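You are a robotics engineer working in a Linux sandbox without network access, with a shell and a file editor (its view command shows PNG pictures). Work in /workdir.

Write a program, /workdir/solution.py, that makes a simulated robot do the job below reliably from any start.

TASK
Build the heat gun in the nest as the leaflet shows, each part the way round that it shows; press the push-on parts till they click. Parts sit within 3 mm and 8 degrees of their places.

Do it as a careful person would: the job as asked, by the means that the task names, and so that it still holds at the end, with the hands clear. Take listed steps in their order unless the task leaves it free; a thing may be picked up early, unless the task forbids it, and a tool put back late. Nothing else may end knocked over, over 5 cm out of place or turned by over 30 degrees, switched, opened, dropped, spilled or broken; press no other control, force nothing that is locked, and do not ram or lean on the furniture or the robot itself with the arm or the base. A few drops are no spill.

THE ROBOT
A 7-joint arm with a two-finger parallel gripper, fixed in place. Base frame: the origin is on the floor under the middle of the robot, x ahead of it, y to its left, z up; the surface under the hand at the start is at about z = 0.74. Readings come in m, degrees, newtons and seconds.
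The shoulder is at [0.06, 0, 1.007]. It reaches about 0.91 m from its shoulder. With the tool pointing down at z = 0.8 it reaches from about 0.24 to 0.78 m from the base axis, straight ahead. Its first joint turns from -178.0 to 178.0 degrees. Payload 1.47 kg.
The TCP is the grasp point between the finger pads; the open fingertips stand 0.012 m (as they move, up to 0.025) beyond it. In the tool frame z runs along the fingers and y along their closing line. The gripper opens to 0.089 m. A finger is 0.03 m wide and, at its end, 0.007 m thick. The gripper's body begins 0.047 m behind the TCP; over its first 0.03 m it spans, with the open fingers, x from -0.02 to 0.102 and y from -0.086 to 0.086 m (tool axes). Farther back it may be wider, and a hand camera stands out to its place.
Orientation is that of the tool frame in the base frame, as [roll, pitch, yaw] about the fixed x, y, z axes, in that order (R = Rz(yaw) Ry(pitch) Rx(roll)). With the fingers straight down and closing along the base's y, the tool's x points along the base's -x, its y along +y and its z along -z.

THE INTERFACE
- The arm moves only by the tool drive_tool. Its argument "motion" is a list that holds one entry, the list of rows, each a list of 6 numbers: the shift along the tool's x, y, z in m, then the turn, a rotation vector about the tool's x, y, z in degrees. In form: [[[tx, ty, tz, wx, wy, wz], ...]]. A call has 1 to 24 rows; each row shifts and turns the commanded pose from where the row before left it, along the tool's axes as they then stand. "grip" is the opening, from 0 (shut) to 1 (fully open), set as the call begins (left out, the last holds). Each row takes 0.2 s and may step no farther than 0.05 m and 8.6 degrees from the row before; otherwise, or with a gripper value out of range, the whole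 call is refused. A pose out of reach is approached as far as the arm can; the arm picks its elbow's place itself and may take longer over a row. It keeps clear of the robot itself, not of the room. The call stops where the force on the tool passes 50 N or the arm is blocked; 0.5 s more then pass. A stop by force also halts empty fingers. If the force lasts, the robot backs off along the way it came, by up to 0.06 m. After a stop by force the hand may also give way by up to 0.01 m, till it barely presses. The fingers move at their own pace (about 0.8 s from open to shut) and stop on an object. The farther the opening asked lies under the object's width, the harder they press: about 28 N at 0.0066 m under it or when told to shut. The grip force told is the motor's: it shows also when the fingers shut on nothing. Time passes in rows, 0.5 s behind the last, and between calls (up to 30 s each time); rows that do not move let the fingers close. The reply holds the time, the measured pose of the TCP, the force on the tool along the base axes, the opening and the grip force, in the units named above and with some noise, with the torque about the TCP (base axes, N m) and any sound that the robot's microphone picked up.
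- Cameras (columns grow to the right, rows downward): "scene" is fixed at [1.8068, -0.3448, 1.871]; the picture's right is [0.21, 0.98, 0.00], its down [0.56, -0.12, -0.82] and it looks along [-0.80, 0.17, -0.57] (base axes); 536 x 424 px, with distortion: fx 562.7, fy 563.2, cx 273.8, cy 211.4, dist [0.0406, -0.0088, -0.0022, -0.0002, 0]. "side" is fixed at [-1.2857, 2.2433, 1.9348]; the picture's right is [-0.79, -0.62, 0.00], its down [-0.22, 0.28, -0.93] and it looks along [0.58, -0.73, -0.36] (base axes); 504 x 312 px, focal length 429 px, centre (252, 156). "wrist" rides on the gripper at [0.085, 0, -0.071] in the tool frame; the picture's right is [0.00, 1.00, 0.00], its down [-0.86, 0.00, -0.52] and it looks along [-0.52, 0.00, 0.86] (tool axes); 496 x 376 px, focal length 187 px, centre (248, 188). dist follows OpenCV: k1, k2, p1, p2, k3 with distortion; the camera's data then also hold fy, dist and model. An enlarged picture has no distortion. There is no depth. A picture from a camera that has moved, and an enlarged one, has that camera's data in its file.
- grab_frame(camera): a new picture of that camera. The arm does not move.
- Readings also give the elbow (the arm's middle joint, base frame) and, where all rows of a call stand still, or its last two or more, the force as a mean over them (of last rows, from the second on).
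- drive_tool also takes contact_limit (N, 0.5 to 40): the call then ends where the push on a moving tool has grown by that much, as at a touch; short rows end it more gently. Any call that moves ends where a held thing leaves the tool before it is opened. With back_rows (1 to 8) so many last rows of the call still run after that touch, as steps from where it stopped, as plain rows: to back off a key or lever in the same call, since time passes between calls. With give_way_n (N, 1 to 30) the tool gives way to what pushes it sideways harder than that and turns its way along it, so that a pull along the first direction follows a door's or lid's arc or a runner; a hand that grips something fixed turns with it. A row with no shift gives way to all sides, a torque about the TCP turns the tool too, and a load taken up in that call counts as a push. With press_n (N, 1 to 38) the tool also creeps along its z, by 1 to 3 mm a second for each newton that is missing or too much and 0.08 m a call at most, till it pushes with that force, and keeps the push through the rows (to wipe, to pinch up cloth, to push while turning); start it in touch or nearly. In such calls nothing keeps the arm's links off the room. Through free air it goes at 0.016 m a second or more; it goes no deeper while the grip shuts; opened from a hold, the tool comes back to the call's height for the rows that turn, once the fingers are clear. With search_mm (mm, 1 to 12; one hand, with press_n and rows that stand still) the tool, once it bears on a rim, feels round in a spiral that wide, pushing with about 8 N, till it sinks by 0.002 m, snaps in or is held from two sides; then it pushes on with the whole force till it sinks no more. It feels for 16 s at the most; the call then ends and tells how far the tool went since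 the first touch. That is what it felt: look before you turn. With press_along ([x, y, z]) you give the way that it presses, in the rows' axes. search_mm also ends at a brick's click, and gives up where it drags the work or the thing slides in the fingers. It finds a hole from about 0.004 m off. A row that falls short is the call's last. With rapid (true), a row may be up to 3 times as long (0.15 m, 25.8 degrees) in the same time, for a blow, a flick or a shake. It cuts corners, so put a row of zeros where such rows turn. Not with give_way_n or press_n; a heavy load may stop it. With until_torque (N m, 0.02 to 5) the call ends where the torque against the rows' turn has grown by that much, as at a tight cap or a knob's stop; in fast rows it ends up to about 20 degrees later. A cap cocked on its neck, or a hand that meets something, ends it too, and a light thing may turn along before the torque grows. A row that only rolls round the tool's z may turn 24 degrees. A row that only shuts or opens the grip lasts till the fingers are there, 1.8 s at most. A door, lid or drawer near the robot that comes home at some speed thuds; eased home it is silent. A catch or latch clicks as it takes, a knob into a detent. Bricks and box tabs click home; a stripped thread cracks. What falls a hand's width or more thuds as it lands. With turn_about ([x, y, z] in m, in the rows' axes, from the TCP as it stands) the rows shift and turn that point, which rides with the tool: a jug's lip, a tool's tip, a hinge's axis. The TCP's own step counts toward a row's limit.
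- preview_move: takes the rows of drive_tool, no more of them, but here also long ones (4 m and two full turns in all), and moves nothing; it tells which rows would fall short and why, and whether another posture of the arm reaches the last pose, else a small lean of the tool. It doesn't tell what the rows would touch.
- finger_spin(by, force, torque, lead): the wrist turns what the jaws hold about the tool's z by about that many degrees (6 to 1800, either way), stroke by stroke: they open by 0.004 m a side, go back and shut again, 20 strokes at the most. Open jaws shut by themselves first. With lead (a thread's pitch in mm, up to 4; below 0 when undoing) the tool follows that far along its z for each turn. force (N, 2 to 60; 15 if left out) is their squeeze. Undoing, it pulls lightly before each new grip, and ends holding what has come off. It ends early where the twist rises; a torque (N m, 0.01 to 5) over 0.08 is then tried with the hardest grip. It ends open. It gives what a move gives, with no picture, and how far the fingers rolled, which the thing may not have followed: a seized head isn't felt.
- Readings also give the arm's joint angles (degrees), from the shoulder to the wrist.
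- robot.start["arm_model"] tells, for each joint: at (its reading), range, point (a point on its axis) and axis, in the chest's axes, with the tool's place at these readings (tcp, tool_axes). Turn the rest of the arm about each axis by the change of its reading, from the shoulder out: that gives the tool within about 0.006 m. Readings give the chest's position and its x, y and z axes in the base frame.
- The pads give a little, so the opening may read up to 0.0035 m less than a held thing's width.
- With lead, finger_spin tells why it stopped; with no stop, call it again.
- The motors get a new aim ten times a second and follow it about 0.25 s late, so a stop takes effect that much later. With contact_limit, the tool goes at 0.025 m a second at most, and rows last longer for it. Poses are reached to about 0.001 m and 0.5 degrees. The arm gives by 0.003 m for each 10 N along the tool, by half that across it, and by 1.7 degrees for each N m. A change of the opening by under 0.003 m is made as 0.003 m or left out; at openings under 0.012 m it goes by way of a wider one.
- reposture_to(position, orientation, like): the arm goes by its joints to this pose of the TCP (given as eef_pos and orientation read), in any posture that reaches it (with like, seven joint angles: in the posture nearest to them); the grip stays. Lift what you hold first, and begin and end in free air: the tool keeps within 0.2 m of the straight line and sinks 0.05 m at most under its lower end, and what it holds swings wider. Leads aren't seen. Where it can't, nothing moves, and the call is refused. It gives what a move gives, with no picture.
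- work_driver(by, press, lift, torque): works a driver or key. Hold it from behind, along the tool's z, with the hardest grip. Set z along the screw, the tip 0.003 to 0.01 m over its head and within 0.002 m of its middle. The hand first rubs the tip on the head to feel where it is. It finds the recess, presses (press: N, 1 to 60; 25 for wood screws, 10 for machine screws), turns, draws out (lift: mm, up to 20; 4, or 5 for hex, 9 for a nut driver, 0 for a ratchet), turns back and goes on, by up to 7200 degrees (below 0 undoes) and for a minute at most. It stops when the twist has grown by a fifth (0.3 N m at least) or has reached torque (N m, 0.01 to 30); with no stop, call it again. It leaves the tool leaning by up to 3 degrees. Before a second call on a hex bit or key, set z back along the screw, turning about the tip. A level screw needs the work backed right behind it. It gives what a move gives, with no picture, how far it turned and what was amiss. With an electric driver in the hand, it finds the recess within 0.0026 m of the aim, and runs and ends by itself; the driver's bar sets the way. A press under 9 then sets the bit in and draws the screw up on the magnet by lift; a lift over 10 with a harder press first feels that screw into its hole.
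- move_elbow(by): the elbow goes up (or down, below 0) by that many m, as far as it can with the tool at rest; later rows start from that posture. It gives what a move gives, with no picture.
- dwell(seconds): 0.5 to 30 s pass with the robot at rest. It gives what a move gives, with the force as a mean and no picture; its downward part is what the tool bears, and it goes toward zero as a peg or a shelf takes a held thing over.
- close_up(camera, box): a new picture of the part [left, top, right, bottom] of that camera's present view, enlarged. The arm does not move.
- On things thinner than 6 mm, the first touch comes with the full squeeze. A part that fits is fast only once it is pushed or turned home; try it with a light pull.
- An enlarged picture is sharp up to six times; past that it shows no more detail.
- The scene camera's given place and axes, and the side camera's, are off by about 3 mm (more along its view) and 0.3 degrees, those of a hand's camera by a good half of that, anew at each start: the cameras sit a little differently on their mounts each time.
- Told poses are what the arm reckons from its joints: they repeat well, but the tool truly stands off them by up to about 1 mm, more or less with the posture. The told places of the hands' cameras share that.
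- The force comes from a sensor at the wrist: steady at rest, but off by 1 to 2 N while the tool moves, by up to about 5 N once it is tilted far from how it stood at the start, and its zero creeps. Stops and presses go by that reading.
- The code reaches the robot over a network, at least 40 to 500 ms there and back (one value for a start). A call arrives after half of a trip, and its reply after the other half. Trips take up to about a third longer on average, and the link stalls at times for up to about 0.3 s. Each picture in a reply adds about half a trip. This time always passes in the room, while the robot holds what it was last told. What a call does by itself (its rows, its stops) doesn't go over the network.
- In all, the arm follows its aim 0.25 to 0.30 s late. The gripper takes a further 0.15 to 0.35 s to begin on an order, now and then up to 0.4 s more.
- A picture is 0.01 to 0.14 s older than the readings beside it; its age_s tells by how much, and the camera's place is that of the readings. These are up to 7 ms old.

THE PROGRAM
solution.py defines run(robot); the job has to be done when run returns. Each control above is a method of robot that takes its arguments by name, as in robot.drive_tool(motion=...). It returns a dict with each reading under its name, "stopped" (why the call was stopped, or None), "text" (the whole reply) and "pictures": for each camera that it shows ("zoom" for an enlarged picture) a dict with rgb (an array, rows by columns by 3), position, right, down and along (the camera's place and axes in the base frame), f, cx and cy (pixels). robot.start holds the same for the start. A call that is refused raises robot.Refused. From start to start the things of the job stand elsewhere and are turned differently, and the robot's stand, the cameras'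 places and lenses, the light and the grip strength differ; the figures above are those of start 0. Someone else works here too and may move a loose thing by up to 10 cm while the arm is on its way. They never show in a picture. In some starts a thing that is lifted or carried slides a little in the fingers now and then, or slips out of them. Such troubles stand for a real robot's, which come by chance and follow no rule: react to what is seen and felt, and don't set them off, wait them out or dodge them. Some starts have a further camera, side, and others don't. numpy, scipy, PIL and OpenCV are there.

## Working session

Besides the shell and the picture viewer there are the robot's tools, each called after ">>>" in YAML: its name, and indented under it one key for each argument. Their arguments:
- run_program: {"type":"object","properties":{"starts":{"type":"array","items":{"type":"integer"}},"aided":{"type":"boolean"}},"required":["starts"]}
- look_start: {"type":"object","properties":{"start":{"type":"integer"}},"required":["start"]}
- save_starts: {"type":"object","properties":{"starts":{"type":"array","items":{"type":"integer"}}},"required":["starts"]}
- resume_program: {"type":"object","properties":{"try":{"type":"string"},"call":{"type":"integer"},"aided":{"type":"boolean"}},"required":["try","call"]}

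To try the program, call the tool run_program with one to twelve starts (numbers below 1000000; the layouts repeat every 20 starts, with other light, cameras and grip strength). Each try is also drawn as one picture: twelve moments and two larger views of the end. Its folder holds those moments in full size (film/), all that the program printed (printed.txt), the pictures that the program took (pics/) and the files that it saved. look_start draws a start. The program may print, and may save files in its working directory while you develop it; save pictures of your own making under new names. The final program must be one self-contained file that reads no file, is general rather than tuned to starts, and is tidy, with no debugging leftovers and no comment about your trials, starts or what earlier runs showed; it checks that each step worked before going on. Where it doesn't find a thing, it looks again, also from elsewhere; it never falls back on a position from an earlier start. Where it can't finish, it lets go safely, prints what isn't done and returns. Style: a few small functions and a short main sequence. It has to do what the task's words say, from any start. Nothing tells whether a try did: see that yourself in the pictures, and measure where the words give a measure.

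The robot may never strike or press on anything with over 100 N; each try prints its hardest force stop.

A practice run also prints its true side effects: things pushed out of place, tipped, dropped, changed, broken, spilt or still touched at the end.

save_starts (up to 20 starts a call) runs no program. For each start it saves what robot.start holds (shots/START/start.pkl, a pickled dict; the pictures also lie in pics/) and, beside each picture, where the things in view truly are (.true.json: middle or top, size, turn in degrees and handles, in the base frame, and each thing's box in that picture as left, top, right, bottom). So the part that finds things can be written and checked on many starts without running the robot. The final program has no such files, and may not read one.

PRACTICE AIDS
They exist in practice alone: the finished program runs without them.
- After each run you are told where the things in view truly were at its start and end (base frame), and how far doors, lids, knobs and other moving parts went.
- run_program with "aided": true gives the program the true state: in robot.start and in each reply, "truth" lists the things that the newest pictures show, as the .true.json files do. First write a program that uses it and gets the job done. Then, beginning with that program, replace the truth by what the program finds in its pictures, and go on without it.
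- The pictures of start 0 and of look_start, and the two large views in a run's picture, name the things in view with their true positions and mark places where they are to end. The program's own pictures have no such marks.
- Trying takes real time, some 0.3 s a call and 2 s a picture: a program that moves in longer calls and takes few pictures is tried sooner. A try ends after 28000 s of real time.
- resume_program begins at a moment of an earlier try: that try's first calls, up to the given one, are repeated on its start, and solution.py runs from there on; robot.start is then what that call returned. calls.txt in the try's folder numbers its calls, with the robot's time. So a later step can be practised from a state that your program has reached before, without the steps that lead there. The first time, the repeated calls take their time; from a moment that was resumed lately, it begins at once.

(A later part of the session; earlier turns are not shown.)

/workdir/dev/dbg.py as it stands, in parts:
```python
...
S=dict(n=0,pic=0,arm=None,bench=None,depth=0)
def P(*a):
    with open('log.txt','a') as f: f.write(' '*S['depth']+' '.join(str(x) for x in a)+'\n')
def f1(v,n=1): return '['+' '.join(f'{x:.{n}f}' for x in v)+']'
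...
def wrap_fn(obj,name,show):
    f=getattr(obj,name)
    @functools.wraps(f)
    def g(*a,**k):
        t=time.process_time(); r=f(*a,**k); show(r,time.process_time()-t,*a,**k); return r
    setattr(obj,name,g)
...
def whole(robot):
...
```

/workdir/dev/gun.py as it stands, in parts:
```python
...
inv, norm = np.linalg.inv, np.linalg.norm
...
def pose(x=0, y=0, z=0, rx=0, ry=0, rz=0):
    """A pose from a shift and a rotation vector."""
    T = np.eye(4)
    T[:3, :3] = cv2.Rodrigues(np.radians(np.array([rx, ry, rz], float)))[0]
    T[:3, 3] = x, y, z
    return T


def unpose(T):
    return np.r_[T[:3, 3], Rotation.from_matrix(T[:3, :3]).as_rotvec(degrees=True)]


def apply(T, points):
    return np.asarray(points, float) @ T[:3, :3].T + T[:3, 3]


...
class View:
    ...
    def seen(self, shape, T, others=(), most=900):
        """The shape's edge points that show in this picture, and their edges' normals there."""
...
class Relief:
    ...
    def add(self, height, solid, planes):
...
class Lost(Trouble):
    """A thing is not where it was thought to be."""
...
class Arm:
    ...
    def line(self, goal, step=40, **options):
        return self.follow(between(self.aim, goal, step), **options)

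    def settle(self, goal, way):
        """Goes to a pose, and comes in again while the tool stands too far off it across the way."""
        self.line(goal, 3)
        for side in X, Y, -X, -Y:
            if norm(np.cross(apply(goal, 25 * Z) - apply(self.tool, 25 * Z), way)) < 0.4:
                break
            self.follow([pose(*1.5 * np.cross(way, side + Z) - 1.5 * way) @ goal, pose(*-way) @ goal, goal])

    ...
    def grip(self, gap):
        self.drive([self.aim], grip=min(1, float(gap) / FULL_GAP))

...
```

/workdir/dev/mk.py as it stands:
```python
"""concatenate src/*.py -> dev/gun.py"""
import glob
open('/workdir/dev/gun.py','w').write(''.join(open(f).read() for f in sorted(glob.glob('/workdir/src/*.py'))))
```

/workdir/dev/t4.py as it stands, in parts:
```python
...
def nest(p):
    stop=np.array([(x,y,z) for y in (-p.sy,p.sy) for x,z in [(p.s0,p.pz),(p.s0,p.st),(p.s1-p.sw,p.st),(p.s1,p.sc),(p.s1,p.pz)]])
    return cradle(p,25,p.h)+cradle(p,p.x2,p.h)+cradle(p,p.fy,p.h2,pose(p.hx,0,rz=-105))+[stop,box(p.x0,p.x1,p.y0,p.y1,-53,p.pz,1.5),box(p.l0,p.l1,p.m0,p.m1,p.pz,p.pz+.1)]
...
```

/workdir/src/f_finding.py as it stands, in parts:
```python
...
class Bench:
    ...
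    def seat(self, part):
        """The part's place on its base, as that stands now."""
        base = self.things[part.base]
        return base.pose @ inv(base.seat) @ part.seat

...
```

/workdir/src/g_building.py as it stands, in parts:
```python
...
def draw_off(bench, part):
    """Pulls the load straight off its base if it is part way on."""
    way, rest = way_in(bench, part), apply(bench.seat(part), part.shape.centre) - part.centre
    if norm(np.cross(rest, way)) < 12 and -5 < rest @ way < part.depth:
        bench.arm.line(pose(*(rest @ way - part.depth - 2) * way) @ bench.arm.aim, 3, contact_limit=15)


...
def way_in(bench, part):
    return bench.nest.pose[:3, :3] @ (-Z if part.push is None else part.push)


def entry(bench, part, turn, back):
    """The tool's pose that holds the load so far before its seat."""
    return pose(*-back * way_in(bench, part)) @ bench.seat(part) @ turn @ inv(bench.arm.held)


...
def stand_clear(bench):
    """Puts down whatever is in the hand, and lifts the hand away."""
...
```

>>> run_program:
  starts: [63,67,80,82,83,84,85,86]

```text
start 63: the program ran to its end; ended at 1633 s after 702 calls; force stops 0; side effects: none; picture: runs/046_start63/film.png
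truly, at the start (base frame, m): lower housing half middle [0.38, -0.175, 0.758], turned -96.0 degrees; air grille middle [0.595, -0.38, 0.774], turned 8.0 degrees; vane ring middle [0.6, -0.424, 0.774], turned 5.0 degrees; heater cartridge middle [0.659, -0.356, 0.772], turned 1.0 degrees; fan motor middle [0.543, -0.118, 0.767], turned -39.0 degrees; ceramic cutout middle [0.377, 0.445, 0.754], turned -146.0 degrees; trigger switch middle [0.439, 0.53, 0.754], turned -33.0 degrees; speed board middle [0.384, 0.389, 0.754], turned -167.0 degrees; block capacitor middle [0.281, 0.085, 0.754], turned 23.0 degrees; mains inlet middle [0.619, 0.163, 0.755], turned 0.0 degrees; trigger middle [0.3, 0.341, 0.751], turned -59.0 degrees; fan wheel middle [0.474, -0.403, 0.748], turned -13.0 degrees; upper housing half middle [0.552, 0.329, 0.759], turned -91.0 degrees; heat shield middle [0.588, -0.314, 0.778], turned -83.0 degrees; spot nozzle middle [0.338, -0.465, 0.755], turned -47.0 degrees; grip pad middle [0.321, -0.351, 0.745], turned 50.0 degrees
truly, at the end (base frame, m): lower housing half middle [0.445, 0.055, 0.783], turned -90.0 degrees; air grille middle [0.516, 0.143, 0.793], turned -179.0 degrees; heater cartridge middle [0.515, -0.027, 0.794], turned 10.0 degrees; ceramic cutout middle [0.474, 0.065, 0.792], turned 75.0 degrees; trigger switch middle [0.451, 0.079, 0.792], turned 75.0 degrees; speed board middle [0.413, 0.081, 0.792], turned -105.0 degrees; trigger middle [0.443, 0.054, 0.793], turned -100.0 degrees; upper housing half middle [0.445, 0.055, 0.813], turned -90.0 degrees; heat shield middle [0.515, -0.047, 0.793], turned 66.0 degrees; spot nozzle middle [0.515, -0.1, 0.792], turned 0.0 degrees; grip pad middle [0.427, 0.077, 0.819],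 turned 89.0 degrees; heat knob middle [0.515, 0.074, 0.83], turned -101.0 degrees; leaflet middle [0.786, 0.069, 0.873], turned -85.0 degrees

start 67: the program ran to its end; ended at 1697 s after 788 calls; force stops 0; side effects: none; picture: runs/046_start67/film.png
truly, at the start (base frame, m): lower housing half middle [0.415, -0.279, 0.758], turned -86.0 degrees; air grille middle [0.624, -0.487, 0.774], turned -8.0 degrees; heater cartridge middle [0.692, -0.481, 0.772], turned -15.0 degrees; fan motor middle [0.6, -0.212, 0.767], turned -28.0 degrees; trigger switch middle [0.697, 0.182, 0.754], turned -53.0 degrees; speed board middle [0.506, 0.104, 0.754], turned -177.0 degrees; block capacitor middle [0.424, 0.121, 0.754], turned -12.0 degrees; mains inlet middle [0.605, 0.172, 0.755], turned 1.0 degrees; trigger middle [0.68, 0.076, 0.751], turned 169.0 degrees; fan wheel middle [0.583, -0.289, 0.748], turned -73.0 degrees; upper housing half middle [0.505, 0.387, 0.759], turned -115.0 degrees; heat shield middle [0.635, -0.421, 0.778], turned -99.0 degrees; spot nozzle middle [0.682, -0.278, 0.755], turned 95.0 degrees; heat knob middle [0.547, -0.434, 0.747], turned -68.0 degrees; leaflet middle [0.851, -0.131, 0.873], turned -92.0 degrees
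truly, at the end (base frame, m): lower housing half middle [0.494, -0.046, 0.783], turned -90.0 degrees; trigger middle [0.493, -0.046, 0.793], turned -103.0 degrees; upper housing half middle [0.495, -0.046, 0.813], turned -90.0 degrees; heat shield middle [0.565, -0.149, 0.793], turned 14.0 degrees; spot nozzle middle [0.565, -0.201, 0.793], turned 0.0 degrees; grip pad middle [0.477, -0.024, 0.819], turned 89.0 degrees; heat knob middle [0.565, -0.026, 0.83], turned -22.0 degrees; leaflet middle [0.851, -0.131, 0.873], turned -92.0 degrees

start 80: the program ran to its end; ended at 1596 s after 710 calls; force stops 0; side effects: none; picture: runs/046_start80/film.png
truly, at the start (base frame, m): lower housing half middle [0.522, -0.114, 0.758], turned 105.0 degrees; air grille middle [0.54, -0.386, 0.774], turned 5.0 degrees; vane ring middle [0.543, -0.43, 0.774], turned 2.0 degrees; heater cartridge middle [0.605, -0.365, 0.772], turned -2.0 degrees; fan motor middle [0.318, -0.278, 0.767], turned 133.0 degrees; ceramic cutout middle [0.484, 0.225, 0.754], turned 78.0 degrees; trigger switch middle [0.374, 0.495, 0.754], turned -2.0 degrees; speed board middle [0.299, 0.216, 0.754], turned 143.0 degrees; block capacitor middle [0.276, 0.432, 0.754], turned -7.0 degrees; mains inlet middle [0.441, 0.203, 0.755], turned 95.0 degrees; trigger middle [0.284, 0.05, 0.751], turned 57.0 degrees; fan wheel middle [0.318, -0.189, 0.748], turned -149.0 degrees; upper housing half middle [0.538, 0.389, 0.759], turned 109.0 degrees; heat shield middle [0.536, -0.319, 0.778], turned -86.0 degrees; spot nozzle middle [0.446, -0.515, 0.755], turned -49.0 degrees; grip pad middle [0.399, -0.367, 0.745], turned -49.0 degrees
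truly, at the end (base frame, m): lower housing half middle [0.444, 0.055, 0.783], turned -90.0 degrees; air grille middle [0.516, 0.143, 0.793], turned -178.0 degrees; vane ring middle [0.515, 0.051, 0.793], turned 180.0 degrees; heater cartridge middle [0.515, -0.027, 0.794], turned 11.0 degrees; fan motor middle [0.515, 0.086, 0.793], turned 0.0 degrees; ceramic cutout middle [0.473, 0.065, 0.792], turned 75.0 degrees; trigger switch middle [0.45, 0.079, 0.792], turned 75.0 degrees; speed board middle [0.413, 0.081, 0.792], turned -105.0 degrees; block capacitor middle [0.384, 0.088, 0.792], turned -105.0 degrees; mains inlet middle [0.363, 0.094, 0.793], turned -105.0 degrees; trigger middle [0.443, 0.054, 0.793], turned -104.0 degrees; fan wheel middle [0.515, 0.11, 0.793], turned -180.0 degrees; upper housing half middle [0.444, 0.055, 0.813], turned -90.0 degrees; heat shield middle [0.515, -0.047, 0.793], turned 52.0 degrees; spot nozzle middle [0.515, -0.1, 0.792], turned 0.0 degrees; grip pad middle [0.427, 0.077, 0.819], turned 90.0 degrees

start 82: the program ran to its end; ended at 1400 s after 672 calls; force stops 0; side effects: none; picture: runs/046_start82/film.png
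truly, at the start (base frame, m): lower housing half middle [0.448, 0.148, 0.758], turned -52.0 degrees; air grille middle [0.738, 0.126, 0.774], turned 42.0 degrees; vane ring middle [0.766, 0.093, 0.774], turned 39.0 degrees; heater cartridge middle [0.778, 0.182, 0.772], turned 35.0 degrees; fan motor middle [0.648, -0.076, 0.767], turned 134.0 degrees; ceramic cutout middle [0.195, 0.253, 0.754], turned -149.0 degrees; trigger switch middle [0.146, 0.287, 0.754], turned 171.0 degrees; speed board middle [0.064, 0.495, 0.754], turned -160.0 degrees; block capacitor middle [0.138, 0.413, 0.754], turned 83.0 degrees; mains inlet middle [0.337, 0.558, 0.755], turned 140.0 degrees; trigger middle [-0.025, 0.527, 0.751], turned 13.0 degrees; fan wheel middle [0.747, -0.027, 0.748], turned 98.0 degrees; upper housing half middle [0.215, 0.723, 0.759], turned 69.0 degrees; heat shield middle [0.695, 0.178, 0.778], turned -49.0 degrees; spot nozzle middle [0.588, 0.048, 0.755], turned -43.0 degrees; grip pad middle [0.614, -0.012, 0.745], turned 133.0 degrees
truly, at the end (base frame, m): lower housing half middle [0.346, 0.353, 0.783], turned -45.0 degrees; heater cartridge middle [0.454, 0.345, 0.794], turned -140.0 degrees; fan motor middle [0.374, 0.425, 0.793], turned -135.0 degrees; ceramic cutout middle [0.36, 0.38, 0.792], turned 120.0 degrees; trigger switch middle [0.333, 0.375, 0.792], turned -60.0 degrees; speed board middle [0.305, 0.349, 0.792], turned -60.0 degrees; block capacitor middle [0.28, 0.335, 0.792], turned 119.0 degrees; mains inlet middle [0.261, 0.324, 0.793], turned -60.0 degrees; trigger middle [0.345, 0.352, 0.793], turned -58.0 degrees; fan wheel middle [0.357, 0.442, 0.793], turned -135.0 degrees; upper housing half middle [0.346, 0.353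, 0.813], turned -45.0 degrees; heat shield middle [0.468, 0.331, 0.793], turned -163.0 degrees; spot nozzle middle [0.505, 0.293, 0.792], turned 45.0 degrees; grip pad middle [0.318, 0.356, 0.819], turned 135.0 degrees; heat knob middle [0.382, 0.417, 0.83], turned -143.0 degrees; leaflet middle [0.639, 0.567, 0.873], turned -50.0 degrees

start 83: the program ran to its end; ended at 1646 s after 733 calls; force stops 0; side effects: none; picture: runs/046_start83/film.png
truly, at the start (base frame, m): lower housing half middle [0.38, -0.175, 0.758], turned -96.0 degrees; air grille middle [0.595, -0.38, 0.774], turned 8.0 degrees; vane ring middle [0.6, -0.424, 0.774], turned 5.0 degrees; heater cartridge middle [0.659, -0.356, 0.772], turned 1.0 degrees; fan motor middle [0.543, -0.118, 0.767], turned -39.0 degrees; ceramic cutout middle [0.377, 0.445, 0.754], turned -146.0 degrees; trigger switch middle [0.439, 0.53, 0.754], turned -33.0 degrees; speed board middle [0.384, 0.389, 0.754], turned -167.0 degrees; block capacitor middle [0.281, 0.085, 0.754], turned 23.0 degrees; mains inlet middle [0.619, 0.163, 0.755], turned 0.0 degrees; trigger middle [0.3, 0.341, 0.751], turned -59.0 degrees; fan wheel middle [0.474, -0.403, 0.748], turned -13.0 degrees; upper housing half middle [0.552, 0.329, 0.759], turned -91.0 degrees; heat shield middle [0.588, -0.314, 0.778], turned -83.0 degrees; spot nozzle middle [0.338, -0.465, 0.755], turned -47.0 degrees; grip pad middle [0.321, -0.351, 0.745], turned 50.0 degrees
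truly, at the end (base frame, m): lower housing half middle [0.445, 0.055, 0.783], turned -90.0 degrees; air grille middle [0.515, 0.142, 0.793], turned 0.0 degrees; heater cartridge middle [0.516, -0.027, 0.794], turned 167.0 degrees; mains inlet middle [0.363, 0.093, 0.793], turned -105.0 degrees; trigger middle [0.443, 0.054, 0.793], turned -105.0 degrees; upper housing half middle [0.445, 0.054, 0.813], turned -90.0 degrees; heat shield middle [0.516, -0.048, 0.793], turned 116.0 degrees; spot nozzle middle [0.516, -0.1, 0.792], turned 0.0 degrees; grip pad middle [0.427, 0.076, 0.819], turned 90.0 degrees; heat knob middle [0.515, 0.074, 0.83], turned -124.0 degrees; leaflet middle [0.786, 0.069, 0.873], turned -85.0 degrees

start 84: the program ran to its end; ended at 1594 s after 698 calls; force stops 0; side effects: none; picture: runs/046_start84/film.png
truly, at the start (base frame, m): lower housing half middle [0.386, -0.117, 0.758], turned -82.0 degrees; air grille middle [0.586, -0.314, 0.774], turned -16.0 degrees; vane ring middle [0.573, -0.356, 0.774], turned -19.0 degrees; heater cartridge middle [0.654, -0.318, 0.772], turned -23.0 degrees; fan motor middle [0.557, -0.164, 0.767], turned 13.0 degrees; ceramic cutout middle [0.608, 0.223, 0.754], turned -21.0 degrees; trigger switch middle [0.419, 0.266, 0.754], turned -111.0 degrees; speed board middle [0.369, 0.393, 0.754], turned 36.0 degrees; block capacitor middle [0.304, 0.382, 0.754], turned 77.0 degrees; mains inlet middle [0.671, 0.065, 0.755], turned 12.0 degrees; trigger middle [0.272, 0.079, 0.751], turned -138.0 degrees; fan wheel middle [0.562, -0.091, 0.748], turned 94.0 degrees; upper housing half middle [0.528, 0.417, 0.759], turned 171.0 degrees; heat shield middle [0.606, -0.25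, 0.778], turned -107.0 degrees; spot nozzle middle [0.484, -0.436, 0.755], turned 1.0 degrees; grip pad middle [0.366, -0.292, 0.745], turned -57.0 degrees
truly, at the end (base frame, m): lower housing half middle [0.445, 0.104, 0.783], turned -90.0 degrees; trigger middle [0.444, 0.103, 0.793], turned -103.0 degrees; upper housing half middle [0.445, 0.104, 0.813], turned -90.0 degrees; heat shield middle [0.516, 0.002, 0.793], turned 136.0 degrees; spot nozzle middle [0.516, -0.051, 0.793], turned 0.0 degrees; grip pad middle [0.428, 0.126, 0.819], turned 90.0 degrees; heat knob middle [0.516, 0.123, 0.83], turned -42.0 degrees; leaflet middle [0.82, 0.115, 0.873], turned -89.0 degrees

start 85: the program ran to its end; ended at 1509 s after 664 calls; force stops 0; side effects: none; picture: runs/046_start85/film.png
truly, at the start (base frame, m): lower housing half middle [0.456, 0.225, 0.758], turned -45.0 degrees; air grille middle [0.699, 0.168, 0.774], turned 45.0 degrees; vane ring middle [0.729, 0.136, 0.774], turned 42.0 degrees; heater cartridge middle [0.735, 0.225, 0.772], turned 38.0 degrees; fan motor middle [0.58, 0.45, 0.767], turned 173.0 degrees; ceramic cutout middle [0.209, 0.572, 0.754], turned 36.0 degrees; trigger switch middle [0.112, 0.462, 0.754], turned 113.0 degrees; speed board middle [0.193, 0.489, 0.754], turned -73.0 degrees; block capacitor middle [0.276, 0.551, 0.754], turned -47.0 degrees; mains inlet middle [0.256, 0.279, 0.755], turned 103.0 degrees; trigger middle [0.153, 0.381, 0.751], turned 156.0 degrees; fan wheel middle [0.841, 0.124, 0.748], turned -6.0 degrees; upper housing half middle [0.126, 0.684, 0.759], turned -54.0 degrees; heat shield middle [0.653, 0.217, 0.778], turned -46.0 degrees; spot nozzle middle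 [0.766, 0.404, 0.755], turned 145.0 degrees; grip pad middle [0.565, -0.014, 0.745], turned 82.0 degrees
truly, at the end (base frame, m): lower housing half middle [0.346, 0.424, 0.783], turned -45.0 degrees; heater cartridge middle [0.454, 0.416, 0.794], turned -146.0 degrees; trigger middle [0.346, 0.422, 0.793], turned -57.0 degrees; upper housing half middle [0.346, 0.424, 0.813], turned -45.0 degrees; heat shield middle [0.468, 0.402, 0.793], turned -156.0 degrees; spot nozzle middle [0.506, 0.364, 0.792], turned 45.0 degrees; grip pad middle [0.318, 0.427, 0.819], turned 135.0 degrees; heat knob middle [0.382, 0.487, 0.83], turned -91.0 degrees; leaflet middle [0.592, 0.675, 0.873], turned -52.0 degrees

start 86: the program ran to its end; ended at 2028 s after 840 calls; force stops 0; side effects: none; picture: runs/046_start86/film.png
truly, at the start (base frame, m): lower housing half middle [0.432, -0.264, 0.758], turned -90.0 degrees; air grille middle [0.602, -0.417, 0.774], turned -7.0 degrees; vane ring middle [0.595, -0.46, 0.774], turned -11.0 degrees; heater cartridge middle [0.67, -0.411, 0.772], turned -14.0 degrees; fan motor middle [0.385, -0.399, 0.767], turned 14.0 degrees; ceramic cutout middle [0.332, 0.237, 0.754], turned 76.0 degrees; trigger switch middle [0.489, 0.13, 0.754], turned 32.0 degrees; speed board middle [0.456, 0.19, 0.754], turned 149.0 degrees; block capacitor middle [0.529, 0.113, 0.754], turned 104.0 degrees; mains inlet middle [0.662, 0.035, 0.755], turned -26.0 degrees; trigger middle [0.482, 0.47, 0.751], turned -4.0 degrees; fan wheel middle [0.645, -0.569, 0.748], turned 159.0 degrees; upper housing half middle [0.661, 0.314, 0.759], turned -43.0 degrees; heat shield middle [0.613, -0.351, 0.778], turned -98.0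 degrees; spot nozzle middle [0.469, -0.603, 0.755], turned -140.0 degrees; grip pad middle [0.478, -0.442, 0.745], turned -91.0 degrees
truly, at the end (base frame, m): lower housing half middle [0.494, -0.046, 0.783], turned -90.0 degrees; trigger middle [0.493, -0.047, 0.793], turned -102.0 degrees; upper housing half middle [0.494, -0.046, 0.813], turned -90.0 degrees; heat shield middle [0.565, -0.148, 0.793], turned 122.0 degrees; spot nozzle middle [0.564, -0.201, 0.792], turned 0.0 degrees; grip pad middle [0.477, -0.024, 0.819], turned -90.0 degrees; heat knob middle [0.565, -0.026, 0.83], turned 145.0 degrees; leaflet middle [0.861, -0.078, 0.873], turned -80.0 degrees; parts rest middle [0.632, -0.406, 0.751], turned -99.0 degrees
```

```bash
cd /workdir; ls runs | tail -10; for s in 63 67 80 82 83 84 85 86; do echo "== $s"; grep -E "!! (build_in|fit|recover|check|drive)|CRASH|left the tool|> examine|== end" runs/046_start$s/log.txt | cut -c1-150; cat runs/046_start$s/printed.txt | head -5; done; cat dev/ins.py
```

```text
045_start80
045_start81
046_start63
046_start67
046_start80
046_start82
046_start83
046_start84
046_start85
046_start86
== 63
== end real 1739s cpu 306s
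== 67
    #444 t1033 24r [-132.8 -73.0 -74.5]  -> [532.6 109.3 856.6] F[0.1 -0.7 -0.2] M[0.11 0.00 0.01] J[-2 0 -47 46] g0.0/23 stopped in row 18: the held 
  !! build_in the inlet is not where it was
  > examine inlet [549 118 754] r20
   > examine inlet [549 119 754] r15
== end real 2020s cpu 422s
== 80
== end real 1774s cpu 314s
== 82
== end real 1634s cpu 321s
== 83
    #285 t713 24r [33.7 -222.0 -18.1]  -> [597.2 -361.4 864.0] F[0.4 -0.3 0.3] M[0.03 0.05 -0.02] J[-52 41 -61 73] g0.0/22 stopped in row 8: the held 
  !! build_in the air grille is not where it was
  > examine air grille [565 -156 755] r122
  > examine air grille [366 -474 755] r14
  > examine air grille [597 -361 775] r65
   > examine air grille [596 -380 774] r15
== end real 1904s cpu 410s
== 84
== end real 1741s cpu 305s
== 85
== end real 1637s cpu 300s
== 86
== end real 1955s cpu 349s
"""ins.py RUN...: per part: plan, hold/base fits, insertion outcomes, check"""
import sys,re,glob
for run in sys.argv[1:]:
    print('---',run); L=open(f'/workdir/runs/{run}/log.txt').read().split('\n'); cur=''; inside=None
    for i,l in enumerate(L):
        s=l.strip()
        if s.startswith('plan ') and 'NONE' not in s:
            m=re.search(r'plan (.*?) [\d.]+s merit (\S+) w(\S+) spread (\S+) short (\S+) tip (\[.*?\])',s); cur+=f'\n{m[1]}: m{m[2]} w{m[3]} sh{m[5]} tip{m[6]}'
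        if s.startswith('> '): inside=s[2:].split()[0] if s[2:].split()[0] in ('insert','check_seat','take','line_up','thread_wheel','squeeze_wheel','press_down','true_up','lay_down','recover') else inside
        if s.startswith('#') and 'contact_limit' in s and inside in ('insert','take','press_down','lay_down','squeeze_wheel'):
            m=re.search(r'lack\(gun\) \[(\S+) (\S+) (\S+)\]',L[i+1]); t='changed by' in s
            if m and (t or inside=='insert'): cur+=f" {inside[:3]}{'T' if t else ''}({float(m[1]):.1f},{float(m[3]):.1f})"
        if s.startswith('housing at') and inside=='true_up' and '[0.0 0.0 0.0' not in s.replace('-',''): cur+=' H'+s[11:]
        if s.startswith('> line_up fan'): cur+=' LU'
        if s.startswith('fit ') and inside in('check_seat',):
            m=re.search(r'fit (.*?) \[.*?\] (\[.*?\]) score (\S+)',s); cur+=f" {inside[:3]}:{m[1][:4]}{[round(float(x),1) for x in m[2][1:-1].split()]}{m[3]}".replace(', ',' ')
        if s.startswith('!!'): cur+=' !!'+s.split()[1]
        if 'snap' in s: cur+=' SNAP'
        if 'left the tool' in s: cur+=' DROP'
        if s.startswith('> fit_part') and '== checkpoint' in L[i-1] and ' 2 call' in L[i-1] and 'capacitor 2' not in L[i-1]: cur+='\n  '
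    print(cur)
```

```bash
cd /workdir && ls runs/046_start86 | head -20; python dev/ins.py 046_start86 046_start84 | cut -c1-330
```

```text
calls.txt
cp_air_grille.pkl
cp_air_grille_2.pkl
cp_board.pkl
cp_board_2.pkl
cp_capacitor.pkl
cp_capacitor_2.pkl
cp_cutout.pkl
cp_cutout_2.pkl
cp_fan_wheel.pkl
cp_fan_wheel_2.pkl
cp_grip_pad.pkl
cp_grip_pad_2.pkl
cp_heat_shield.pkl
cp_heat_shield_2.pkl
cp_heater.pkl
cp_heater_2.pkl
cp_inlet.pkl
cp_inlet_2.pkl
cp_knob.pkl
--- 046_start86

lower half: m12.9 w42 sh0.0 tip[70.1 -96.6 -12.0] ins(-0.3,-1.9) H[0.2 0.5 0.2 -0.0 0.2 -0.1]
heater: m4.2 w34.9 sh0.0 tip[239.4 -0.1 -13.9] ins(-0.6,-0.8) che:heat[1.1 0.2 0.3 -0.7 -0.8 -0.2]0.66
vane ring: m8.5 w8 sh0.4 tip[98.2 8.2 15.1] ins(-0.1,-1.1) che:vane[0.5 -0.7 0.4 0.1 0.2 -0.4]0.75
motor: m2.2 w27.6 sh4.8 tip[83.7 1.2 0.6] ins(0.1,0.4) che:moto[-1.6 0.4 -0.0 0.0 -1.6 -0.1]0.62
fan wheel: m4.9 w44.4 sh0.0 tip[310.8 -170.7 -42.8] layT(0.1,-1.3)
fan wheel: m9.5 w16 sh0.0 tip[41.8 1.6 15.4] LU SNAP H[5.5 3.1 0.6 -0.1 0.3 -1.7] H[-0.1 -1.3 0.7 -0.1 0.3 0.2] H[0.5 -0.4 0.5 -0.1 0.3 0.0] che:fan [0.4 0.3 -0.3 0.2 -0.1 0.0]0.62
air grille: m13.4 w6 sh0.0 tip[7.1 -0.4 -6.2] ins(-0.1,-0.8) che:air [-0.2 1.1 -0.2 0.0 0.1 0.6]0.70
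trigger: m10.6 w22.7 sh0.3 tip[95.1 -63.5 -2.1] insT(-0.1,-16.5) ins(0.2,-0.5) che:trig[0.6 2.2 -0.6 1.1 4.5 0.7]0.62
switch: m11.9 w26 sh1.3 tip[65.1 -63.3 -0.2] ins(-0.1,-0.8) che:swit[-0.1 0.1 0.6 -0.1 0.6 0.0]0.77
board: m10.9 w18.1 sh0.7 tip[69.7 -97.1 0.1] insT(-0.2,-1.4) che:boar[0.0 0.5 1.6 -0.1 0.1 -0.0]0.73
cutout: m5.8 w24 sh5.7 tip[87.3 -34.1 -0.6] ins(0.5,-0.3) che:cuto[-0.5 0.4 0.6 -0.7 0.1 -0.1]0.71
inlet: m14.1 w24 sh0.3 tip[55.4 -150.1 0.5] insT(-0.3,-2.6) che:inle[0.3 0.0 1.4 -0.2 -0.1 -0.1]0.76
capacitor: m5.3 w26 sh1.3 tip[58.5 -139.2 -0.5] ins(0.1,-0.5) che:capa[-0.4 0.1 0.1 -0.4 0.2 0.2]0.78 H[1.1 2.8 0.5 -0.1 0.2 -0.1] H[-0.4 0.3 0.4 -0.1 0.2 -0.0]
   che:heat[0.4 0.3 -0.0 0.4 0.5 -0.0]0.69
   che:vane[0.7 -0.5 -0.2 -0.1 -0.7 0.3]0.60
   che:moto[-0.7 0.3 -0.4 -0.1 1.0 0.0]0.69
   che:fan [0.4 0.1 -0.1 0.1 -0.0 0.0]0.71
   che:air [-0.4 0.6 0.2 0.1 -0.2 0.4]0.63
   che:trig[1.1 0.0 -0.2 0.8 1.0 0.6]0.67
   che:swit[0.0 0.2 1.0 0.4 -0.1 0.2]0.76
   che:boar[0.2 0.4 1.2 0.3 0.1 0.3]0.66
   che:cuto[-0.1 0.2 0.9 -0.1 0.1 -0.1]0.61
   che:inle[-0.2 0.2 1.1 -0.2 0.1 -0.2]0.61
   che:capa[-0.1 0.2 0.7 -0.2 0.1 0.3]0.72 H[-0.3 0.3 0.7 -0.1 0.2 -0.0]
upper half: m5.8 w42 sh0.0 tip[68.7 -100.2 2.7] insT(0.0,-2.3) preT(-0.4,-4.3) SNAP H[-0.4 -0.1 0.6 -0.5 0.2 -0.0]
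heat shield: m10.7 w57.0 sh0.0 tip[192.3 -0.3 -12.2] insT(-1.7,-0.1) SNAP che:heat[0.5 -0.1 -0.6 -0.3 -0.6 0.2]0.68
nozzle: m10.8 w39.6 sh0.0 tip[236.1 0.6 -12.8] insT(-5.0,-0.5) SNAP che:nozz[1.0 -0.3 -0.4 -0.1 -0.1 0.1]0.61
knob: m10.0 w22 sh0.0 tip[74.9 0.1 31.5] ins(-0.1,-2.2) SNAP che:knob[-0.1 -0.0 0.5 0.5 -0.0 0.0]0.65
grip pad: m10.3 w23 sh0.0 tip[72.1 -87.9 23.7] ins(0.4,-0.1) SNAP che:grip[0.2 -0.3 -2.6 2.1 -0.2 0.1]0.73 H[-0.6 -1.5 0.7 -0.0 0.4 -0.1] H[0.0 -0.2 0.6 -0.1 0.4 -0.0]
   che:heat[0.8 0.2 -0.1 -0.2 1.0 -0.1]0.74
   che:nozz[0.8 0.2 -0.6 -0.2 0.7 -0.1]0.58
   che:knob[-0.2 -0.0 0.5 0.3 0.6 0.0]0.65
   che:grip[0.2 -0.5 -1.4 -0.6 -1.6 0.1]0.69
--- 046_start84

lower half: m12.5 w42 sh0.0 tip[70.1 -96.6 -12.0] ins(0.1,-1.4) H[-0.7 0.5 -0.8 -0.3 0.3 0.2]
fan wheel: m12.1 w44.4 sh0.0 tip[379.1 -74.5 -52.9] layT(-0.2,-1.5)
heater: m10.3 w34.9 sh0.0 tip[235.5 1.1 -13.9] ins(-0.2,-1.2) che:heat[0.8 -0.7 -0.1 -0.7 -1.3 0.4]0.66
vane ring: m8.3 w8 sh1.1 tip[97.5 1.4 12.4] ins(0.5,-0.3) che:vane[1.1 -0.5 -0.2 0.0 0.0 -0.2]0.68
motor: m2.1 w27.6 sh4.8 tip[82.4 0.6 0.1] ins(-0.1,0.2) che:moto[-1.1 0.5 -0.7 0.0 -1.6 0.1]0.65
fan wheel: m5.8 w44.4 sh0.0 tip[379.1 -70.4 -43.5] layT(0.5,-1.9)
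fan wheel: m9.5 w16 sh0.0 tip[41.0 0.7 14.9] LU SNAP H[4.8 2.7 -0.2 -0.3 0.3 -1.6] H[0.1 -0.4 -0.4 -0.2 0.3 -0.0] che:fan [0.9 -0.2 -0.9 0.1 -0.0 -0.0]0.68
air grille: m13.6 w6 sh0.0 tip[6.7 -0.4 -5.2] ins(0.1,0.2) che:air [-0.3 0.7 -0.5 -0.0 -0.9 0.4]0.66
trigger: m10.3 w30.2 sh1.3 tip[98.5 -73.5 -0.7] ins(-0.6,0.1) che:trig[0.7 0.9 -1.7 1.1 3.4 0.3]0.69
switch: m12.0 w26 sh1.3 tip[64.6 -63.6 -0.8] ins(0.3,-0.7) che:swit[-0.7 0.1 0.5 -0.2 -0.5 -0.0]0.75
board: m11.0 w18.1 sh0.7 tip[69.7 -98.5 -0.5] ins(0.0,-0.6) che:boar[-0.4 -0.0 0.5 -0.6 0.2 -0.1]0.66
cutout: m6.1 w24 sh5.7 tip[86.2 -34.6 -0.3] ins(0.0,0.6) che:cuto[-0.3 -0.1 -0.0 0.6 0.1 0.1]0.69
inlet: m13.9 w24 sh0.3 tip[55.1 -150.8 0.5] insT(0.1,-1.4) che:inle[-0.2 0.4 0.7 0.5 -0.2 -0.2]0.75
capacitor: m5.0 w26 sh1.3 tip[57.9 -141.0 -0.5] ins(-0.1,-0.2) che:capa[0.3 0.2 0.5 -0.4 -0.1 0.1]0.78 H[-0.8 0.6 -0.2 -0.3 0.3 0.5] H[-0.1 -0.7 -0.7 -0.4 0.2 -0.2] H[-0.2 -0.4 -0.4 -0.4 0.3 0.0]
   che:heat[0.3 0.3 -0.4 0.1 0.5 0.0]0.67
   che:vane[0.6 -0.5 -0.2 -0.1 -0.8 0.3]0.54
   che:moto[-0.2 -0.1 -0.7 -0.1 0.5 -0.1]0.63
   che:fan [1.2 -0.2 -0.9 0.1 -0.0 0.0]0.70
   che:air [-0.2 -0.8 -0.6 -0.1 -0.2 0.3]0.60
   che:trig[1.2 0.0 -1.6 1.2 3.7 1.0]0.67
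   che:swit[0.3 -0.5 -0.1 -0.0 0.1 -0.2]0.76
   che:boar[0.3 0.3 0.6 0.5 0.2 0.5]0.66
   che:cuto[0.1 0.0 0.1 0.2 0.1 -0.0]0.73
   che:inle[0.5 -0.0 -0.4 0.3 0.1 -0.1]0.72
   che:capa[0.5 -0.3 -0.1 0.0 0.2 0.2]0.76 H[0.1 -0.4 -0.2 -0.2 0.3 0.1]
upper half: m6.9 w58 sh0.0 tip[45.6 -0.3 1.6] insT(0.4,-1.5) preT(0.1,-4.0) SNAP H[-0.3 -1.0 -0.5 -0.6 0.2 0.1]
heat shield: m10.7 w57.0 sh0.0 tip[192.4 -0.7 -13.1] ins(-0.6,-0.0) SNAP che:heat[-0.2 -0.2 -0.7 0.3 -0.2 0.0]0.71
nozzle: m10.8 w39.6 sh0.0 tip[236.6 -0.1 -13.6] insT(-4.6,0.3) SNAP che:nozz[0.5 0.2 0.6 -0.1 -0.2 -0.5]0.51
knob: m10.7 w22 sh0.0 tip[75.0 -0.5 30.5] insT(-0.1,-1.8) SNAP che:knob[0.1 -0.0 0.4 1.6 1.2 0.8]0.64
grip pad: m10.0 w64 sh0.0 tip[71.8 -88.5 23.0] ins(-0.1,0.1) SNAP che:grip[-0.2 -1.3 -2.6 -0.7 -1.7 -0.0]0.71 H[-1.2 -1.7 -0.3 -0.2 0.3 0.0] H[-0.1 0.5 -0.4 -0.3 0.4 0.0]
   che:heat[1.4 0.0 -0.5 -0.7 0.7 0.2]0.70
   che:nozz[1.1 0.1 -0.7 -0.1 -0.2 -0.0]0.56
   che:knob[0.4 -0.0 -0.2 0.5 0.5 0.0]0.65
   che:grip[0.7 -0.3 -2.1 -0.8 -1.7 0.1]0.68
```

View /workdir/runs/046_start86/film.png

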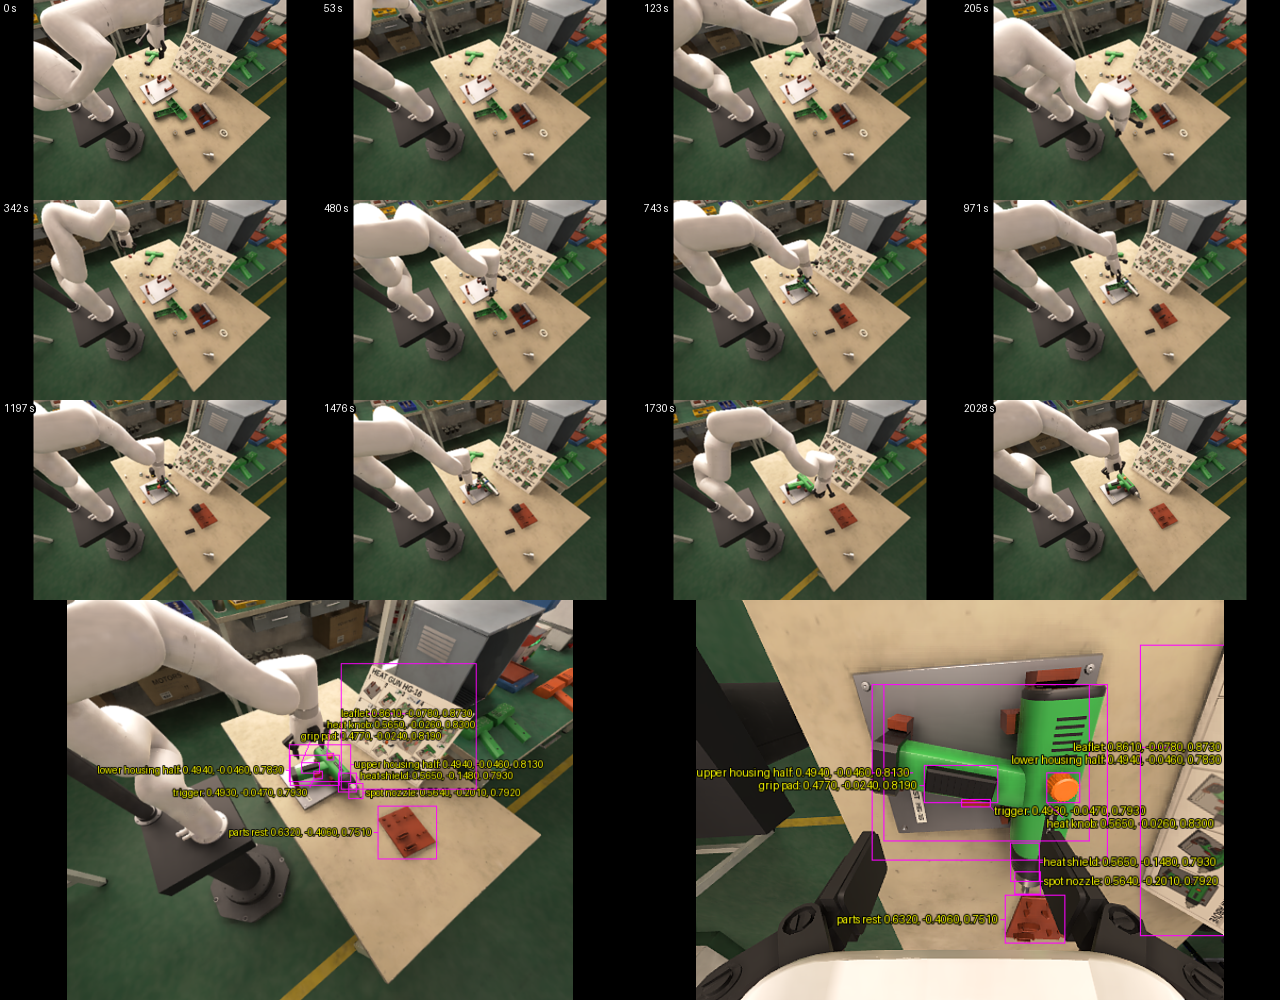

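```bash
cd /workdir
cat >> dev/dbg.py <<'E'

def faulttest(robot,doubt=True,misplace=0.,threaded=False):
    """practice only: forces the second look, lets go of parts beside their seats, or part way on"""
    rng=np.random.default_rng(int(abs(robot.start['eef_pos'][0]*1e4))+int(time.time())%1000); hit=set(); looked=set()
    si=gun.sight
    def sight(b,th,*a,**k):
        T=si(b,th,*a,**k)
        if doubt and sys._getframe(1).f_code.co_name=='check_seat' and th.done and th.name not in looked:
            looked.add(th.name); P('TESTDOUBT',th.name); raise gun.Lost(th)
        return T
    gun.sight=sight
    def on_sits(r,t,b,p,T,w):
        F=pose(*apply(b.seat(p),p.shape.centre),*unpose(b.nest.pose)[3:])
        P('sits',p.name,r,w,f1(apply(inv(F)@T,p.shape.centre)))
    wrap_fn(gun.Bench,'sits',on_sits)
    ins=gun.insert; tw=gun.thread_wheel
    def slip(b,p):
        a=b.arm; a.load=None; a.grip(a.gap+8); a.line(pose(z=45)@a.aim,5); a.load=p; raise gun.Lost(p)
    def insert(b,p,turn,short):
        a=b.arm
        if p.name not in hit and p.push is None and not p.large and rng.random()<misplace:
            hit.add(p.name); q=rng.uniform(0,6.28); d=rng.uniform(3,6)*np.array([np.cos(q),np.sin(q),0]); P('TESTMISPLACE',p.name,f1(d@b.nest.pose[:3,:3]))
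            a.line(pose(*d)@gun.entry(b,p,turn,p.depth+2),3); a.line(pose(*d)@gun.entry(b,p,turn,short),1.5,contact_limit=2); return
        if p.name not in hit and threaded and p.push is not None and not p.large:
            hit.add(p.name); back=p.depth*rng.uniform(.3,.7); P('TESTSLIP',p.name,f'{back:.0f}')
            a.settle(gun.entry(b,p,turn,p.depth+2),gun.way_in(b,p)); a.line(gun.entry(b,p,turn,back),1.5,contact_limit=3); slip(b,p)
        return ins(b,p,turn,short)
    def thread(b,p,turn):
        tw(b,p,turn)
        if p.name not in hit and threaded: hit.add(p.name); P('TESTSLIP',p.name); slip(b,p)
    gun.insert=insert; gun.thread_wheel=thread
    fp=gun.fit_part; seen=set()
    def fit_part(b,p):
        if p.name in seen and p.done: return
        seen.add(p.name); t=S['n']
        try: fp(b,p); P('RESULT',p.name,'ok',S['n']-t)
        except gun.Hopeless as e:
            P('RESULT',p.name,'FAILED',e)
            if p.name in ('lower half','heater','motor','upper half'): raise
            gun.stand_clear(b); p.seated=p.clicked=True
    gun.fit_part=fit_part
    whole(robot)
E
cat > solution.py <<'E'
import sys; sys.path.insert(0,'/workdir/dev')
from dbg import *
def run(robot): faulttest(robot,doubt=True,threaded=True)
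E
```

```text
(no output)
```

>>> run_program:
  starts: [82,84]
  aided: true

```text
start 82: the program ran to its end; ended at 4412 s after 1572 calls; force stops 0; side effects: none; picture: runs/047_start82/film.png
truly, at the start (base frame, m): lower housing half middle [0.448, 0.148, 0.758], turned -52.0 degrees; air grille middle [0.738, 0.126, 0.774], turned 42.0 degrees; vane ring middle [0.766, 0.093, 0.774], turned 39.0 degrees; heater cartridge middle [0.778, 0.182, 0.772], turned 35.0 degrees; fan motor middle [0.648, -0.076, 0.767], turned 134.0 degrees; ceramic cutout middle [0.195, 0.253, 0.754], turned -149.0 degrees; trigger switch middle [0.146, 0.287, 0.754], turned 171.0 degrees; speed board middle [0.064, 0.495, 0.754], turned -160.0 degrees; block capacitor middle [0.138, 0.413, 0.754], turned 83.0 degrees; mains inlet middle [0.337, 0.558, 0.755], turned 140.0 degrees; trigger middle [-0.025, 0.527, 0.751], turned 13.0 degrees; fan wheel middle [0.747, -0.027, 0.748], turned 98.0 degrees; upper housing half middle [0.215, 0.723, 0.759], turned 69.0 degrees; heat shield middle [0.695, 0.178, 0.778], turned -49.0 degrees; spot nozzle middle [0.588, 0.048, 0.755], turned -43.0 degrees; grip pad middle [0.614, -0.012, 0.745], turned 133.0 degrees
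truly, at the end (base frame, m): lower housing half middle [0.346, 0.353, 0.783], turned -45.0 degrees; heater cartridge middle [0.454, 0.344, 0.794], turned -140.0 degrees; fan motor middle [0.373, 0.425, 0.793], turned -135.0 degrees; ceramic cutout middle [0.359, 0.379, 0.792], turned 120.0 degrees; trigger switch middle [0.333, 0.374, 0.792], turned -60.0 degrees; speed board middle [0.305, 0.348, 0.792], turned -60.0 degrees; block capacitor middle [0.28, 0.334, 0.792], turned 120.0 degrees; mains inlet middle [0.261, 0.323, 0.793], turned -60.0 degrees; trigger middle [0.345, 0.351, 0.793], turned -58.0 degrees; fan wheel middle [0.357, 0.442, 0.793], turned 45.0 degrees; upper housing half middle [0.346, 0.352, 0.813], turned -45.0 degrees; heat shield middle [0.468, 0.33, 0.793], turned 54.0 degrees; spot nozzle middle [0.505, 0.292, 0.792], turned 45.0 degrees; grip pad middle [0.318, 0.356, 0.819], turned 135.0 degrees; heat knob middle [0.382, 0.416, 0.832], turned -143.0 degrees; leaflet middle [0.639, 0.567, 0.873], turned -50.0 degrees

start 84: the program ran to its end; ended at 3782 s after 1321 calls; force stops 0; side effects: none; picture: runs/047_start84/film.png
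truly, at the start (base frame, m): lower housing half middle [0.386, -0.117, 0.758], turned -82.0 degrees; air grille middle [0.586, -0.314, 0.774], turned -16.0 degrees; vane ring middle [0.573, -0.356, 0.774], turned -19.0 degrees; heater cartridge middle [0.654, -0.318, 0.772], turned -23.0 degrees; fan motor middle [0.557, -0.164, 0.767], turned 13.0 degrees; ceramic cutout middle [0.608, 0.223, 0.754], turned -21.0 degrees; trigger switch middle [0.419, 0.266, 0.754], turned -111.0 degrees; speed board middle [0.369, 0.393, 0.754], turned 36.0 degrees; block capacitor middle [0.304, 0.382, 0.754], turned 77.0 degrees; mains inlet middle [0.671, 0.065, 0.755], turned 12.0 degrees; trigger middle [0.272, 0.079, 0.751], turned -138.0 degrees; fan wheel middle [0.562, -0.091, 0.748], turned 94.0 degrees; upper housing half middle [0.528, 0.417, 0.759], turned 171.0 degrees; heat shield middle [0.606, -0.25, 0.778], turned -107.0 degrees; spot nozzle middle [0.484, -0.436, 0.755], turned 1.0 degrees; grip pad middle [0.366, -0.292, 0.745], turned -57.0 degrees
truly, at the end (base frame, m): lower housing half middle [0.444, 0.104, 0.783], turned -90.0 degrees; heater cartridge middle [0.515, 0.022, 0.794], turned 5.0 degrees; trigger middle [0.443, 0.103, 0.793], turned -99.0 degrees; upper housing half middle [0.444, 0.104, 0.813], turned -90.0 degrees; heat shield middle [0.515, 0.002, 0.793], turned 113.0 degrees; spot nozzle middle [0.515, -0.051, 0.792], turned 0.0 degrees; grip pad middle [0.427, 0.126, 0.819], turned -90.0 degrees; heat knob middle [0.515, 0.124, 0.83], turned -44.0 degrees; leaflet middle [0.82, 0.115, 0.873], turned -89.0 degrees
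```

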